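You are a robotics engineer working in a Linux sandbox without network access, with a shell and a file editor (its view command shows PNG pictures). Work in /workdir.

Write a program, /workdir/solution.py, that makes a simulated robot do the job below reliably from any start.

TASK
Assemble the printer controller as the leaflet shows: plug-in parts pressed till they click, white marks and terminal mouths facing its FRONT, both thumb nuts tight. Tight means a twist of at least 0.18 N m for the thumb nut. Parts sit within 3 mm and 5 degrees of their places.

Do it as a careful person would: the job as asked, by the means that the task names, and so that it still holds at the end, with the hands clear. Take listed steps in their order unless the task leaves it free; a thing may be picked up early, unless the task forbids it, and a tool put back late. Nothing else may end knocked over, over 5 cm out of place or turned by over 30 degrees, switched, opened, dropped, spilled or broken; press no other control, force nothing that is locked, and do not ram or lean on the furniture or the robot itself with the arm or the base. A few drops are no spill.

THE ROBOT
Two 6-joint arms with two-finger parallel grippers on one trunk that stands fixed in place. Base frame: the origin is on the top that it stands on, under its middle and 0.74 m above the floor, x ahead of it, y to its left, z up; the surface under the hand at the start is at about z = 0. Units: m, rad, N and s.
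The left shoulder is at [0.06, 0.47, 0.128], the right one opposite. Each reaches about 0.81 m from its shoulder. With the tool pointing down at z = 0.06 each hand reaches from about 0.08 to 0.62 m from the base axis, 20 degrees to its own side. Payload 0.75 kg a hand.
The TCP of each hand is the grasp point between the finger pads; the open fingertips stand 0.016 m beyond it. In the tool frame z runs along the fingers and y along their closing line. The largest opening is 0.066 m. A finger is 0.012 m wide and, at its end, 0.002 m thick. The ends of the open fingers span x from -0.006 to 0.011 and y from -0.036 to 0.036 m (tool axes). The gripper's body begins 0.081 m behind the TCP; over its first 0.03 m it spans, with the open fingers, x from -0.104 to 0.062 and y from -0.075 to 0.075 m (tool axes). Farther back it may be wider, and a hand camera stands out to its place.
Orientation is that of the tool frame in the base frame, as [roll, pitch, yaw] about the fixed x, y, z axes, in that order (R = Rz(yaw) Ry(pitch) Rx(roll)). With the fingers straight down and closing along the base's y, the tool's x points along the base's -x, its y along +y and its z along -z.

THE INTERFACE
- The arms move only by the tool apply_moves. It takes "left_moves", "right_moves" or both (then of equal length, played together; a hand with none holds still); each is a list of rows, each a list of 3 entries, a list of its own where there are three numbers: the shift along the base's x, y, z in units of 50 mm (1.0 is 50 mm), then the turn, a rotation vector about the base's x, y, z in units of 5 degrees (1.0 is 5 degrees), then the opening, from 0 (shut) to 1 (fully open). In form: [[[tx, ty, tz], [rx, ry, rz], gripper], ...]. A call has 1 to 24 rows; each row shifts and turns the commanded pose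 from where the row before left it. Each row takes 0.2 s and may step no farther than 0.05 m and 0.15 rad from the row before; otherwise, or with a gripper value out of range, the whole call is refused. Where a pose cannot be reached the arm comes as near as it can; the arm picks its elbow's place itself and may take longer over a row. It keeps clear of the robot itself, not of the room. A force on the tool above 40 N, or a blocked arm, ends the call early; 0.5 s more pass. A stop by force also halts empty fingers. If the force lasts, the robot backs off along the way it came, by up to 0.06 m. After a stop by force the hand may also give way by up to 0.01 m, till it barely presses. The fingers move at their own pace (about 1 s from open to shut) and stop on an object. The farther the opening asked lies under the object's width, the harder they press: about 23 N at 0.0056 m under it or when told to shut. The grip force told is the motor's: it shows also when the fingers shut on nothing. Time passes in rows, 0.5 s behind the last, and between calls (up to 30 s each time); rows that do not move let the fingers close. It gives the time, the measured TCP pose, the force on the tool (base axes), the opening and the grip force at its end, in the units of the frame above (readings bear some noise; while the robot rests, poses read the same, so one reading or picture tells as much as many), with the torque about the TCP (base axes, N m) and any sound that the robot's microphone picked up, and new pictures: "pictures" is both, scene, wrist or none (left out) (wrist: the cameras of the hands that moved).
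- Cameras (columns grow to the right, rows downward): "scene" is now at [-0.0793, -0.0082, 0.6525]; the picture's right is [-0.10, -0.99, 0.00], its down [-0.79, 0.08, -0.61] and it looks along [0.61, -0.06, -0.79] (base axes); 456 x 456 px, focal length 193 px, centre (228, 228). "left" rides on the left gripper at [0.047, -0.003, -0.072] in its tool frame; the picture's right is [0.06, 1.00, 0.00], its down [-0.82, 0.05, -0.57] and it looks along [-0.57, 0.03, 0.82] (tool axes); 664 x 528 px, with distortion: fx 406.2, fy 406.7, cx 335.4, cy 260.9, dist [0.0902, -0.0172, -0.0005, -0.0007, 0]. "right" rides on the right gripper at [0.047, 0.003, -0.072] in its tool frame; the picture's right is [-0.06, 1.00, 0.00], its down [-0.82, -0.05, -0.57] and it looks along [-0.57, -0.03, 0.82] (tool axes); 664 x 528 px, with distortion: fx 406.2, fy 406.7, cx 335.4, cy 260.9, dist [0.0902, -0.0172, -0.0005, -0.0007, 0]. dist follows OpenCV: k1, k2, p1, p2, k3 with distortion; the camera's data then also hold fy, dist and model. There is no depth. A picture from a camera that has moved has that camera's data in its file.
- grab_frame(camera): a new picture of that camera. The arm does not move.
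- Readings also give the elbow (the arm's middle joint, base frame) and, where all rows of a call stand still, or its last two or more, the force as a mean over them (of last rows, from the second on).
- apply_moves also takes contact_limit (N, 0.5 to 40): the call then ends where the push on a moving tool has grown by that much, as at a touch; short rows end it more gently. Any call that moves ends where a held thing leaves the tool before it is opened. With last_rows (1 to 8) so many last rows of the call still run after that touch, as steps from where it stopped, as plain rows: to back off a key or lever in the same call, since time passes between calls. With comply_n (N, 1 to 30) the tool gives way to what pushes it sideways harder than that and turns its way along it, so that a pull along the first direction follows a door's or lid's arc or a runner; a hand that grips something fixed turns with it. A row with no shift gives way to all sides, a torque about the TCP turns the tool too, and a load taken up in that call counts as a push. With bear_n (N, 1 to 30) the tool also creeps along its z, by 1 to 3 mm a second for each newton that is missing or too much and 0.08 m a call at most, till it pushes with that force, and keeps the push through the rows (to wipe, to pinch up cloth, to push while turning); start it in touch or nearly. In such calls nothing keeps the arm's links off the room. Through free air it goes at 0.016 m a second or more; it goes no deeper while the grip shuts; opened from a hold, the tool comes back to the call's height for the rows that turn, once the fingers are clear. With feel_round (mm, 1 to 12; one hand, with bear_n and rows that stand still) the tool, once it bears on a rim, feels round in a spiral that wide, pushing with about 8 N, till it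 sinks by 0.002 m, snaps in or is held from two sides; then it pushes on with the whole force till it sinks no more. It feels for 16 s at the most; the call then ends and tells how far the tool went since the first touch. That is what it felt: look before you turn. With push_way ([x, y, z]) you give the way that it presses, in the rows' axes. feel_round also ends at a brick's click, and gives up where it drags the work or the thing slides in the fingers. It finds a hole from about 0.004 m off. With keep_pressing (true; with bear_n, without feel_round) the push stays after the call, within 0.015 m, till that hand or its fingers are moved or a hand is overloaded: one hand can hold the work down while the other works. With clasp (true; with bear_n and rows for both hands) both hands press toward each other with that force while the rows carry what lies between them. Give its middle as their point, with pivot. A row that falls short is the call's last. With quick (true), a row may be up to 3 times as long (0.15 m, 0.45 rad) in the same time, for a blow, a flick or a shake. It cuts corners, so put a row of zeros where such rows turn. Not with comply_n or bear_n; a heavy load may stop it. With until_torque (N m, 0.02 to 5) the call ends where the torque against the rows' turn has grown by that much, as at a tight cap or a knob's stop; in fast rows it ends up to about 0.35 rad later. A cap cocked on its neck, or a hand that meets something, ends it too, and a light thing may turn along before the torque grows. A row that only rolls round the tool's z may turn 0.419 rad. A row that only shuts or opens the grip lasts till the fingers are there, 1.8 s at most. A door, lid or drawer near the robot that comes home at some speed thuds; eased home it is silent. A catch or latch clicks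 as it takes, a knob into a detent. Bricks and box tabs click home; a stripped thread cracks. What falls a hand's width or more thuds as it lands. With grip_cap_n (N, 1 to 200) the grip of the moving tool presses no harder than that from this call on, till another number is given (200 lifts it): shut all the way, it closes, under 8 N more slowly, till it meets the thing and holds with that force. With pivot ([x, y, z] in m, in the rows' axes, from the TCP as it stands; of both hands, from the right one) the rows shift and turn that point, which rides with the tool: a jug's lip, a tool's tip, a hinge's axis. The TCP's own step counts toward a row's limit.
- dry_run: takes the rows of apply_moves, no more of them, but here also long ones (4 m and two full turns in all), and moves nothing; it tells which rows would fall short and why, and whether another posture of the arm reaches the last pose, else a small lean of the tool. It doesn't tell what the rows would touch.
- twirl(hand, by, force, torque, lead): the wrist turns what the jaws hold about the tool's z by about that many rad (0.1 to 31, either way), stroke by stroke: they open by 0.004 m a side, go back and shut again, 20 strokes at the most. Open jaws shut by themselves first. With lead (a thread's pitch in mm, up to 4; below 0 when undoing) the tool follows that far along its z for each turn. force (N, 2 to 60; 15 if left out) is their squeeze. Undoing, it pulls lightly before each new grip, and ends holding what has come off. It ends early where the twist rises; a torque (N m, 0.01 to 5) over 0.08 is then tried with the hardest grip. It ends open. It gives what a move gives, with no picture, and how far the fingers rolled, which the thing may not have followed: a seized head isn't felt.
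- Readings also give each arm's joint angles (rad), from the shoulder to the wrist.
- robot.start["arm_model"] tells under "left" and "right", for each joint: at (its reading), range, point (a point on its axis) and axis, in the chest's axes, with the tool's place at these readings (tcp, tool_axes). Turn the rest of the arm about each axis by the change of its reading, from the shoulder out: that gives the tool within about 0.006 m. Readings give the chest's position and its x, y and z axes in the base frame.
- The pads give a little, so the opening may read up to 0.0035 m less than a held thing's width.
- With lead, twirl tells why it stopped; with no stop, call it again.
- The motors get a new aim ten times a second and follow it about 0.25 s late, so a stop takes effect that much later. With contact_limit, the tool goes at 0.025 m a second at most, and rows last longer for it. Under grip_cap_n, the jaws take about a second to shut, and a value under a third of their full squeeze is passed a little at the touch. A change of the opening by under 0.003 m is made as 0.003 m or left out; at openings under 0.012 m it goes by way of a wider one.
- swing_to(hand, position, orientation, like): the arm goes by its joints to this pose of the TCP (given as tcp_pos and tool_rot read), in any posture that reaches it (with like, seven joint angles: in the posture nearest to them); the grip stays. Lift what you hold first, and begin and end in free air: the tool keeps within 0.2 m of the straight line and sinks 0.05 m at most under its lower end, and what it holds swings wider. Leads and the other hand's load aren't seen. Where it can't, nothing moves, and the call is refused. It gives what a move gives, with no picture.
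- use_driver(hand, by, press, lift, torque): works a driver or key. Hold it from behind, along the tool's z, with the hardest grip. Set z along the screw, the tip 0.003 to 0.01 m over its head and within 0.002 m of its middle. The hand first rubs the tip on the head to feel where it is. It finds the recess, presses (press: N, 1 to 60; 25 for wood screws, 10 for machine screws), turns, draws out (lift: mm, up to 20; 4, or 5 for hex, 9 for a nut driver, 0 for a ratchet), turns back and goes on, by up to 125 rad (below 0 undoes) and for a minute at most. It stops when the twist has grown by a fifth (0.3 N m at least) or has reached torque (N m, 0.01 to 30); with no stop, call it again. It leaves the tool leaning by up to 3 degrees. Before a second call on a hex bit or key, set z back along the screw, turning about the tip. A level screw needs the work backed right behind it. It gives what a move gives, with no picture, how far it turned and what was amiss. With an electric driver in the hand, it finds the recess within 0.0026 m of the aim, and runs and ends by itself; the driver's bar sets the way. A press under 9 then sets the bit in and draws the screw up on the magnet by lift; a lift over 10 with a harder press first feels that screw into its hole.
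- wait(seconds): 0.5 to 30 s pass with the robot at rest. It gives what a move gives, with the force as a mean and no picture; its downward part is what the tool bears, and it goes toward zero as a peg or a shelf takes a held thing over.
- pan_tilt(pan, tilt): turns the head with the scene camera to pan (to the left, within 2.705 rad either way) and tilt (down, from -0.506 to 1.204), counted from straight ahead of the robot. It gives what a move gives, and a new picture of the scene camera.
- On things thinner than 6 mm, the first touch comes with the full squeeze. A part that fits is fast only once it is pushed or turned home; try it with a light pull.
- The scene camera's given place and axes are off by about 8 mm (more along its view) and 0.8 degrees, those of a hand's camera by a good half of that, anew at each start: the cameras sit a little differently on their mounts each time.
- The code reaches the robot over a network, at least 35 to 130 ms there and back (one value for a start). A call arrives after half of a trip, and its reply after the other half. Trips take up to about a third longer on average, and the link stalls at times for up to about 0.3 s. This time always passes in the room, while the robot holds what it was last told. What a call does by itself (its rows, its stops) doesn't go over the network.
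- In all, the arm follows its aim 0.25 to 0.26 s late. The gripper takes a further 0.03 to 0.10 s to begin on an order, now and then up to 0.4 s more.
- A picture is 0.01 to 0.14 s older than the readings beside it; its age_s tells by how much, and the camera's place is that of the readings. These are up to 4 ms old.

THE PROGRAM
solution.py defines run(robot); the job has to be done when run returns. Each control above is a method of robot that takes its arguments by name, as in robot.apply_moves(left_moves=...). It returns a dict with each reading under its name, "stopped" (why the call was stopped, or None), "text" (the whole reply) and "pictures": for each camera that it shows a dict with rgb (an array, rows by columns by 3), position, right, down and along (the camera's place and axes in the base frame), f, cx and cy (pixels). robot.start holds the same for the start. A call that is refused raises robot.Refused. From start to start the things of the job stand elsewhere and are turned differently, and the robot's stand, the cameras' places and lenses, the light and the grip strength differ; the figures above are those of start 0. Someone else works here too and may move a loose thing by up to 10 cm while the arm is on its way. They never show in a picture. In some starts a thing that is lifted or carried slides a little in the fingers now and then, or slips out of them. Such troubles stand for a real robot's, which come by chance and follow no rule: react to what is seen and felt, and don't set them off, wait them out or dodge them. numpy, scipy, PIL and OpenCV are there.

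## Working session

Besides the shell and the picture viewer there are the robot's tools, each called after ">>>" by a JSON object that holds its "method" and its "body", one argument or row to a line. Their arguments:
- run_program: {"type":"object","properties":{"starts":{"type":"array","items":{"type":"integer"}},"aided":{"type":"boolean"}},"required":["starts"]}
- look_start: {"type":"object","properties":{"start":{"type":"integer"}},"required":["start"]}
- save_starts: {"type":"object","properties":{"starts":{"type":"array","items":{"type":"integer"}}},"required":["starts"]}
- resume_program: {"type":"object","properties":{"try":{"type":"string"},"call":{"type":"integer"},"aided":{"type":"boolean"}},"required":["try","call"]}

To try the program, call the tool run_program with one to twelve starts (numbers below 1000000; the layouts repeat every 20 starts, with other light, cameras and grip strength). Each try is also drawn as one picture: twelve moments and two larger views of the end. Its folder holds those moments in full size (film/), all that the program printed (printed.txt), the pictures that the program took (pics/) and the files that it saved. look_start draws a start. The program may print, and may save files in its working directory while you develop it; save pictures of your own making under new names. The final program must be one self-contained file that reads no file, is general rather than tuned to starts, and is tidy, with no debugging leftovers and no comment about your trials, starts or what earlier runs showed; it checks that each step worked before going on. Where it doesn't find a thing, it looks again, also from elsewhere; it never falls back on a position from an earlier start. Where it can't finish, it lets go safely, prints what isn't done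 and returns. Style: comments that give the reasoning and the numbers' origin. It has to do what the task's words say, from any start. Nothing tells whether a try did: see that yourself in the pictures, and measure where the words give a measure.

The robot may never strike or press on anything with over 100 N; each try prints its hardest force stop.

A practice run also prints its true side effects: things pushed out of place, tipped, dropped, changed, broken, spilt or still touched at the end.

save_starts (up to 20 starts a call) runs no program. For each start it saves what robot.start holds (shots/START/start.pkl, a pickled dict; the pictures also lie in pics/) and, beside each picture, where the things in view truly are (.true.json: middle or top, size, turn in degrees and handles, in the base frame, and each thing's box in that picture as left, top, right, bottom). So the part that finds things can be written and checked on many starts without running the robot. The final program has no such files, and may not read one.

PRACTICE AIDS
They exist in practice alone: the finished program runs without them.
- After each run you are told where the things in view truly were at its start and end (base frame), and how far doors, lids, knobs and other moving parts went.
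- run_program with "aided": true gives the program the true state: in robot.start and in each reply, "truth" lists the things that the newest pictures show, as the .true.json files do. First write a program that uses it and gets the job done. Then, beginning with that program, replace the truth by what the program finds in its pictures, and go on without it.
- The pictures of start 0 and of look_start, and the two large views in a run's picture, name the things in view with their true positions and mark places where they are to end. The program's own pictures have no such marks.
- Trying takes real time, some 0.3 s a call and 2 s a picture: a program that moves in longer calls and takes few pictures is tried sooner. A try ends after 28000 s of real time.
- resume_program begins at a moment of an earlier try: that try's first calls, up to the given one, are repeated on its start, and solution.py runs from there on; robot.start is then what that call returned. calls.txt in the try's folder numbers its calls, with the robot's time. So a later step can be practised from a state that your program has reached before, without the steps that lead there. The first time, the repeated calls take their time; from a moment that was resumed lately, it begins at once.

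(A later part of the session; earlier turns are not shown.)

```bash
mkdir -p /workdir/dev; cd /workdir; cat > solution.py <<'EOF'
import numpy as np, pickle, time, os
from scipy.spatial.transform import Rotation as Rot

def run(robot):
    st = robot.start
    print([m for m in dir(robot) if not m.startswith('_')])
    print(os.getcwd())
    last = [st]
    log = []
    def pose(h):
        r = last[0]
        return np.array(r[h+'_tcp_pos']), Rot.from_euler('xyz', r[h+'_tool_rot'])
    def go(h, p, R, g=1.0, pics='wrist'):
        p0, R0 = pose(h)
        d = np.array(p)-p0; w = (R*R0.inv()).as_rotvec()
        n = int(max(1, np.ceil(np.linalg.norm(d)/0.04), np.ceil(np.linalg.norm(w)/0.13)))
        rows = [[list(d/n/0.05), list(np.degrees(w)/n/5), g]]*n
        r = robot.apply_moves(**{h+'_moves': rows}, pictures=pics)
        last[0] = r
        log.append(r)
        print(h, 'want', np.round(p,4), 'got', r[h+'_tcp_pos'], np.round(np.degrees((pose(h)[1]*R.inv()).as_rotvec()),2), r['stopped'], r['clock'])
        return r
    D = Rot.from_euler('xyz', [np.pi,0,np.pi])
    def tilt(deg, yaw=0): return Rot.from_euler('z', yaw, degrees=True)*Rot.from_euler('y', -deg, degrees=True)*D
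    r = go('right', [0.33,-0.1,0.3], D)
    print(r['text'])
    print(r.keys())
    for y in (-0.08, 0.0, 0.08):
        go('right', [0.47,y,0.26], tilt(35))
    for y in (0.08, 0.0, -0.08):
        go('right', [0.47,y,0.17], tilt(35))
    for y in (-0.06, 0.06):
        go('right', [0.46,y,0.11], tilt(30))
    go('right', [0.33,-0.0,0.2], D)
    go('right', [0.33,-0.0,0.12], tilt(-25))
    go('right', [0.36,-0.2,0.14], tilt(-25))
    go('right', [0.36,-0.3,0.14], tilt(-25))
    go('right', [0.22,-0.3,0.14], tilt(-25))
    go('left', [0.25,0.25,0.15], tilt(-25))
    go('left', [0.23,0.25,0.10], D)
    go('left', [0.38,0.25,0.13], tilt(-25))
    go('left', [0.38,0.25,0.08], D)
    pickle.dump(log, open('log.pkl','wb'))
EOF
```

```text
(no output)
```

>>> {"method": "run_program", "body": {
  "starts": [1],
  "aided": true
}}

```text
start 1: the program ran to its end; ended at 25 s after 18 calls; force stops 0; side effects: none; picture: runs/003_start1/film.png
truly, at the start (base frame, m): controller chassis middle [0.345, 0.0, 0.042], turned -90.0 degrees; main board middle [0.278, 0.25, 0.031], turned -90.0 degrees; bridge pillar middle [0.341, -0.208, 0.026], turned -90.0 degrees; fan bridge middle [0.425, 0.25, 0.027], turned -90.0 degrees; motor driver middle [0.461, -0.013, 0.02], turned -44.0 degrees; motor driver middle [0.406, -0.158, 0.02], turned 87.0 degrees; motor driver middle [0.398, -0.308, 0.02], turned -23.0 degrees; motor driver middle [0.347, -0.322, 0.02], turned 150.0 degrees; motor driver middle [0.514, -0.291, 0.013], turned 118.0 degrees; network module middle [0.305, -0.175, 0.021], turned -90.0 degrees; flat fuse middle [0.471, -0.227, 0.012], turned -94.0 degrees; flat fuse middle [0.303, -0.373, 0.01], turned -90.0 degrees; terminal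 block middle [0.211, -0.3, 0.016], turned 21.0 degrees; terminal block middle [0.05, -0.299, 0.007], turned 94.0 degrees; terminal block middle [0.238, -0.355, 0.016], turned -111.0 degrees; thumb nut middle [0.421, -0.261, 0.017], turned -180.0 degrees
truly, at the end (base frame, m): controller chassis middle [0.345, 0.0, 0.042], turned -90.0 degrees; main board middle [0.278, 0.25, 0.031], turned -90.0 degrees; bridge pillar middle [0.341, -0.208, 0.026], turned -90.0 degrees; fan bridge middle [0.425, 0.25, 0.027], turned -90.0 degrees; motor driver middle [0.461, -0.013, 0.02], turned -44.0 degrees; motor driver middle [0.406, -0.158, 0.02], turned 87.0 degrees; motor driver middle [0.398, -0.308, 0.02], turned -23.0 degrees; motor driver middle [0.347, -0.322, 0.02], turned 150.0 degrees; network module middle [0.305, -0.175, 0.021], turned -90.0 degrees; flat fuse middle [0.303, -0.373, 0.01], turned -90.0 degrees; terminal block middle [0.241, -0.137, 0.016], turned -111.0 degrees; terminal block middle [0.211, -0.3, 0.016], turned 21.0 degrees; terminal block middle [0.05, -0.299, 0.007], turned 94.0 degrees; terminal block middle [0.238, -0.355, 0.016], turned -111.0 degrees; thumb nut middle [0.421, -0.261, 0.017], turned -180.0 degrees; controller kit board middle [0.34, 0.0, 0.01], turned -90.0 degrees
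003]
left_elbow: [0.0999, 0.47, 0.4308]
right_tcp_pos: [0.3288, -0.1006, 0.2967]
right_tool_rot: [-3.131, -0.005, -3.135]
right_wrist_force: [-9.0, -11.8, -10.8]
right_ft_torque: [0.21, -0.08, 0.05]
right_grip_width: 0.0661
right_grasp_force: 0.1
right_joint angles: [0.942, 0.464, 0.0, 0.67, -0.002, 2.019, 0.934]
right_elbow: [0.17, -0.318, 0.37]
right joints allow a turn about the tool's z of: [2.094, -3.84]
chest position: [-0.0, -0.0001, 0.1278]
chest axes: [[1.0, 0.0, 0.0], [0.0, 1.0, 0.0], [0.0, 0.0, 1.0]]
head pan, tilt: [-0.058, 1.173]
dict_keys(['stopped', 'text', 'clock', 'left_tcp_pos', 'left_tool_rot', 'left_wrist_force', 'left_ft_torque', 'left_grip_width', 'left_grasp_force', 'left_joint angles', 'left_elbow', 'right_tcp_pos', 'right_tool_rot', 'right_wrist_force', 'right_ft_torque', 'right_grip_width', 'right_grasp_force', 'right_joint angles', 'right_elbow', "right joints allow a turn about the tool's z of", 'chest position', 'chest axes', 'head pan, tilt', 'truth', 'pictures'])
right want [ 0.47 -0.08  0.26] got [0.4678, -0.0785, 0.2606] [0.59 0.11 0.5 ] None 3.6
right want [0.47 0.   0.26] got [0.469, -0.0279, 0.256] [ 0.17 -0.29  0.32] None 4.9
right want [0.47 0.08 0.26] got [0.4691, -0.028, 0.256] [ 0.17 -0.29  0.32] None 5.7
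right want [0.47 0.08 0.17] got [0.4701, -0.0269, 0.2526] [-0.07 -0.18  0.27] None 6.5
right want [0.47 0.   0.17] got [0.4689, -0.0005, 0.1652] [-0.5   0.11 -0.14] None 7.9
right want [ 0.47 -0.08  0.17] got [0.4725, -0.079, 0.1653] [-0.4   0.62 -0.6 ] None 8.9
right want [ 0.46 -0.06  0.11] got [0.4573, -0.0613, 0.1249] [ 1.21 -1.29  0.11] None 10.1
right want [0.46 0.06 0.11] got [0.4586, 0.0338, 0.1072] [-0.28 -0.08  0.16] None 11.7
right want [ 0.33 -0.    0.2 ] got [0.3401, 0.0019, 0.1859] [-0.9  -1.66 -0.51] None 13.3
right want [ 0.33 -0.    0.12] got [0.3343, -0.0027, 0.1656] [  0.9  -14.23  -0.8 ] None 14.5
right want [ 0.36 -0.2   0.14] got [0.3602, -0.1984, 0.131] [-0.69  1.13 -0.44] None 16.5
right want [ 0.36 -0.3   0.14] got [0.3589, -0.2993, 0.1439] [0.24 0.5  0.38] None 17.7
right want [ 0.22 -0.3   0.14] got [0.222, -0.3015, 0.145] [ 0.02 -0.99  0.37] None 19.1
left want [0.25 0.25 0.15] got [0.2493, 0.2527, 0.1503] [ 0.71 -0.71 -0.12] None 21.1
left want [0.23 0.25 0.1 ] got [0.2311, 0.2483, 0.0997] [-0.09  1.09 -0.32] None 22.5
left want [0.38 0.25 0.13] got [0.3789, 0.2528, 0.129] [ 0.35 -0.82  0.74] None 23.9
left want [0.38 0.25 0.08] got [0.381, 0.2469, 0.0767] [ 0.33  1.43 -0.61] None 25.4
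```

```bash
cd /workdir; ls -R runs/003_start1 | head -100; cat runs/003_start1/printed.txt | head -30; cat runs/003_start1/calls.txt | head -30
```

```text
runs/003_start1:
calls.txt
film
film.png
log.pkl
pics
printed.txt
solution.py

runs/003_start1/film:
00_0s.png
01_0s.png
02_6s.png
03_6s.png
04_12s.png
05_12s.png
06_18s.png
07_18s.png
08_24s.png
09_24s.png
10_25s.png
11_25s.png

runs/003_start1/pics:
000_left.json
000_left.png
000_right.json
000_right.png
000_scene.json
000_scene.png
001_right.json
001_right.png
002_right.json
002_right.png
003_right.json
003_right.png
004_right.json
004_right.png
006_right.json
006_right.png
007_right.json
007_right.png
008_right.json
008_right.png
009_right.json
009_right.png
010_right.json
010_right.png
012_right.json
012_right.png
013_right.json
013_right.png
014_right.json
014_right.png
015_right.json
015_right.png
017_right.json
017_right.png
018_left.json
018_left.png
019_left.json
019_left.png
020_left.json
020_left.png
022_left.json
022_left.png
['Refused', 'start']
/workdir/runs/003_start1
right want [ 0.33 -0.1   0.3 ] got [0.3288, -0.1006, 0.2967] [-0.61  0.28  0.38] None 2.0
clock: 2.0
left_tcp_pos: [0.3952, 0.4705, 0.2034]
left_tool_rot: [-3.141, -0.014, 3.14]
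left_wrist_force: [1.2, 0.0, 1.6]
left_ft_torque: [0.03, 0.08, -0.01]
left_grip_width: 0.0661
left_grasp_force: 0.0
left_joint angles: [-0.002, -0.066, 0.0, 1.731, 0.0, 1.492, -0.003]
left_elbow: [0.0999, 0.47, 0.4308]
right_tcp_pos: [0.3288, -0.1006, 0.2967]
right_tool_rot: [-3.131, -0.005, -3.135]
right_wrist_force: [-9.0, -11.8, -10.8]
right_ft_torque: [0.21, -0.08, 0.05]
right_grip_width: 0.0661
right_grasp_force: 0.1
right_joint angles: [0.942, 0.464, 0.0, 0.67, -0.002, 2.019, 0.934]
right_elbow: [0.17, -0.318, 0.37]
right joints allow a turn about the tool's z of: [2.094, -3.84]
chest position: [-0.0, -0.0001, 0.1278]
chest axes: [[1.0, 0.0, 0.0], [0.0, 1.0, 0.0], [0.0, 0.0, 1.0]]
head pan, tilt: [-0.058, 1.173]
dict_keys(['stopped', 'text', 'clock', 'left_tcp_pos', 'left_tool_rot', 'left_wrist_force', 'left_ft_torque', 'left_grip_width', 'left_grasp_force', 'left_joint angles', 'left_elbow', 'right_tcp_pos', 'right_tool_rot', 'right_wrist_force', 'right_ft_torque', 'right_grip_width', 'right_grasp_force', 'right_joint angles', 'right_elbow', "right joints allow a turn about the tool's z of", 'chest position', 'chest axes', 'head pan, tilt', 'truth', 'pictures'])
right want [ 0.47 -0.08  0.26] got [0.4678, -0.0785, 0.2606] [0.59 0.11 0.5 ] None 3.6
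right want [0.47 0.   0.26] got [0.469, -0.0279, 0.256] [ 0.17 -0.29  0.32] None 4.9
right want [0.47 0.08 0.26] got [0.4691, -0.028, 0.256] [ 0.17 -0.29  0.32] None 5.7
right want [0.47 0.08 0.17] got [0.4701, -0.0269, 0.2526] [-0.07 -0.18  0.27] None 6.5
right want [0.47 0.   0.17] got [0.4689, -0.0005, 0.1652] [-0.5   0.11 -0.14] None 7.9
1 2.0 s apply_moves
2 3.6 s apply_moves
3 4.9 s apply_moves
4 5.7 s apply_moves
5 6.5 s apply_moves
6 7.9 s apply_moves
7 8.9 s apply_moves
8 10.1 s apply_moves
9 11.7 s apply_moves
10 13.3 s apply_moves
11 14.5 s apply_moves
12 16.5 s apply_moves
13 17.7 s apply_moves
14 19.1 s apply_moves
15 21.1 s apply_moves
16 22.5 s apply_moves
17 23.9 s apply_moves
18 25.4 s apply_moves
```

View /workdir/runs/003_start1/film.png

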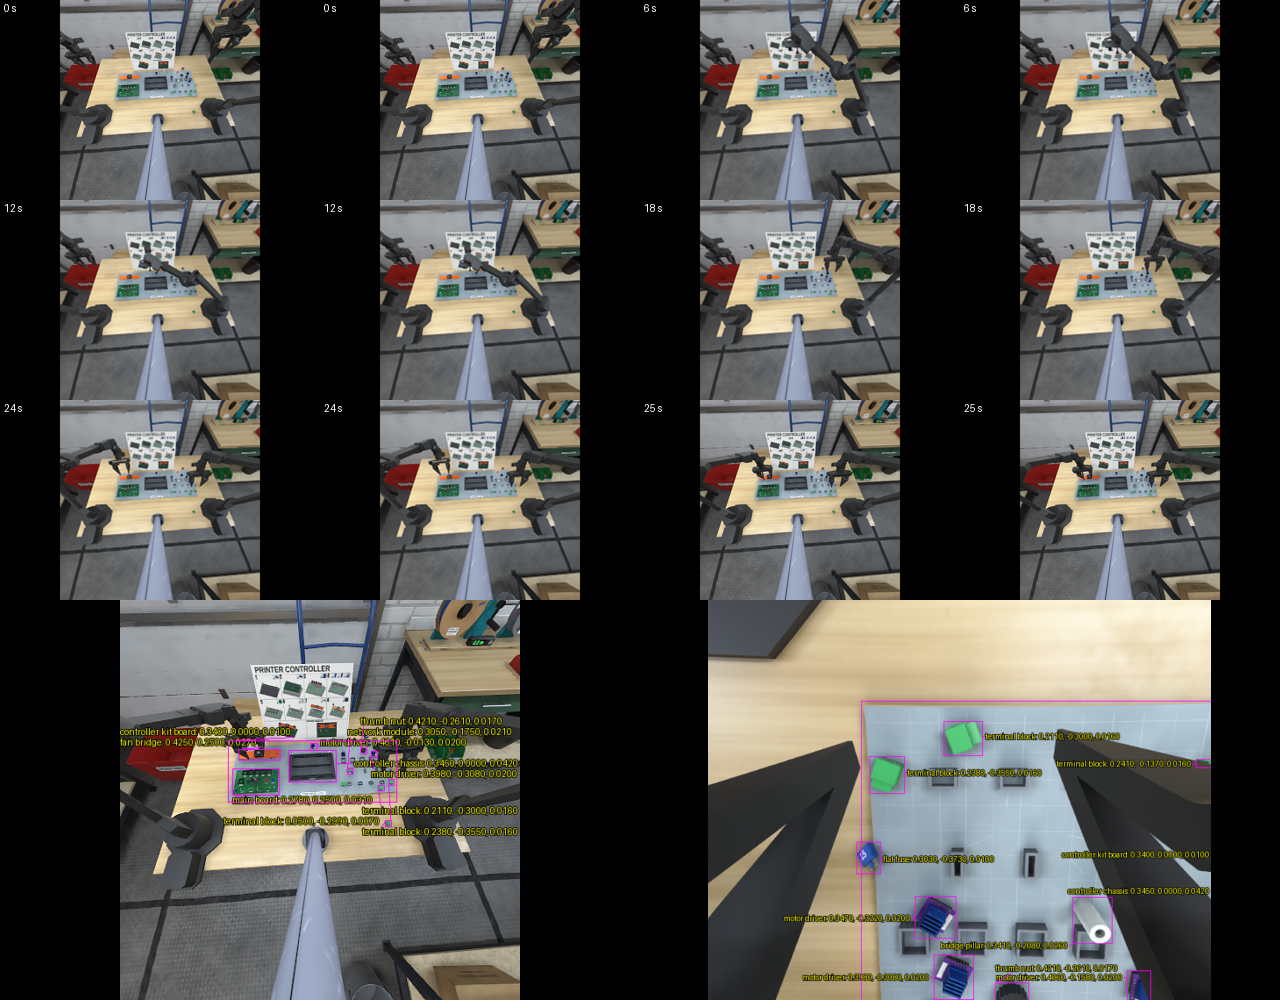

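```bash
cd /workdir; python3 -c "
import cv2, numpy as np
d='runs/003_start1/pics/'
def L(n): return cv2.resize(cv2.imread(d+n+'.png')[::-1,::-1],None,fx=1.5,fy=1.5,interpolation=cv2.INTER_CUBIC)
cv2.imwrite('pics/a.png',np.vstack([np.hstack([L('002_right'),L('003_right')]),np.hstack([L('007_right'),L('008_right')])]))
cv2.imwrite('pics/b.png',np.vstack([np.hstack([L('009_right'),L('010_right')]),np.hstack([L('012_right'),L('013_right')])]))
cv2.imwrite('pics/c.png',np.vstack([np.hstack([L('018_left'),L('019_left')]),np.hstack([L('020_left'),L('022_left')])]))
cv2.imwrite('pics/d.png',np.vstack([np.hstack([L('014_right'),L('015_right')]),np.hstack([L('017_right'),L('001_right')])]))
"
```

```text
(no output)
```

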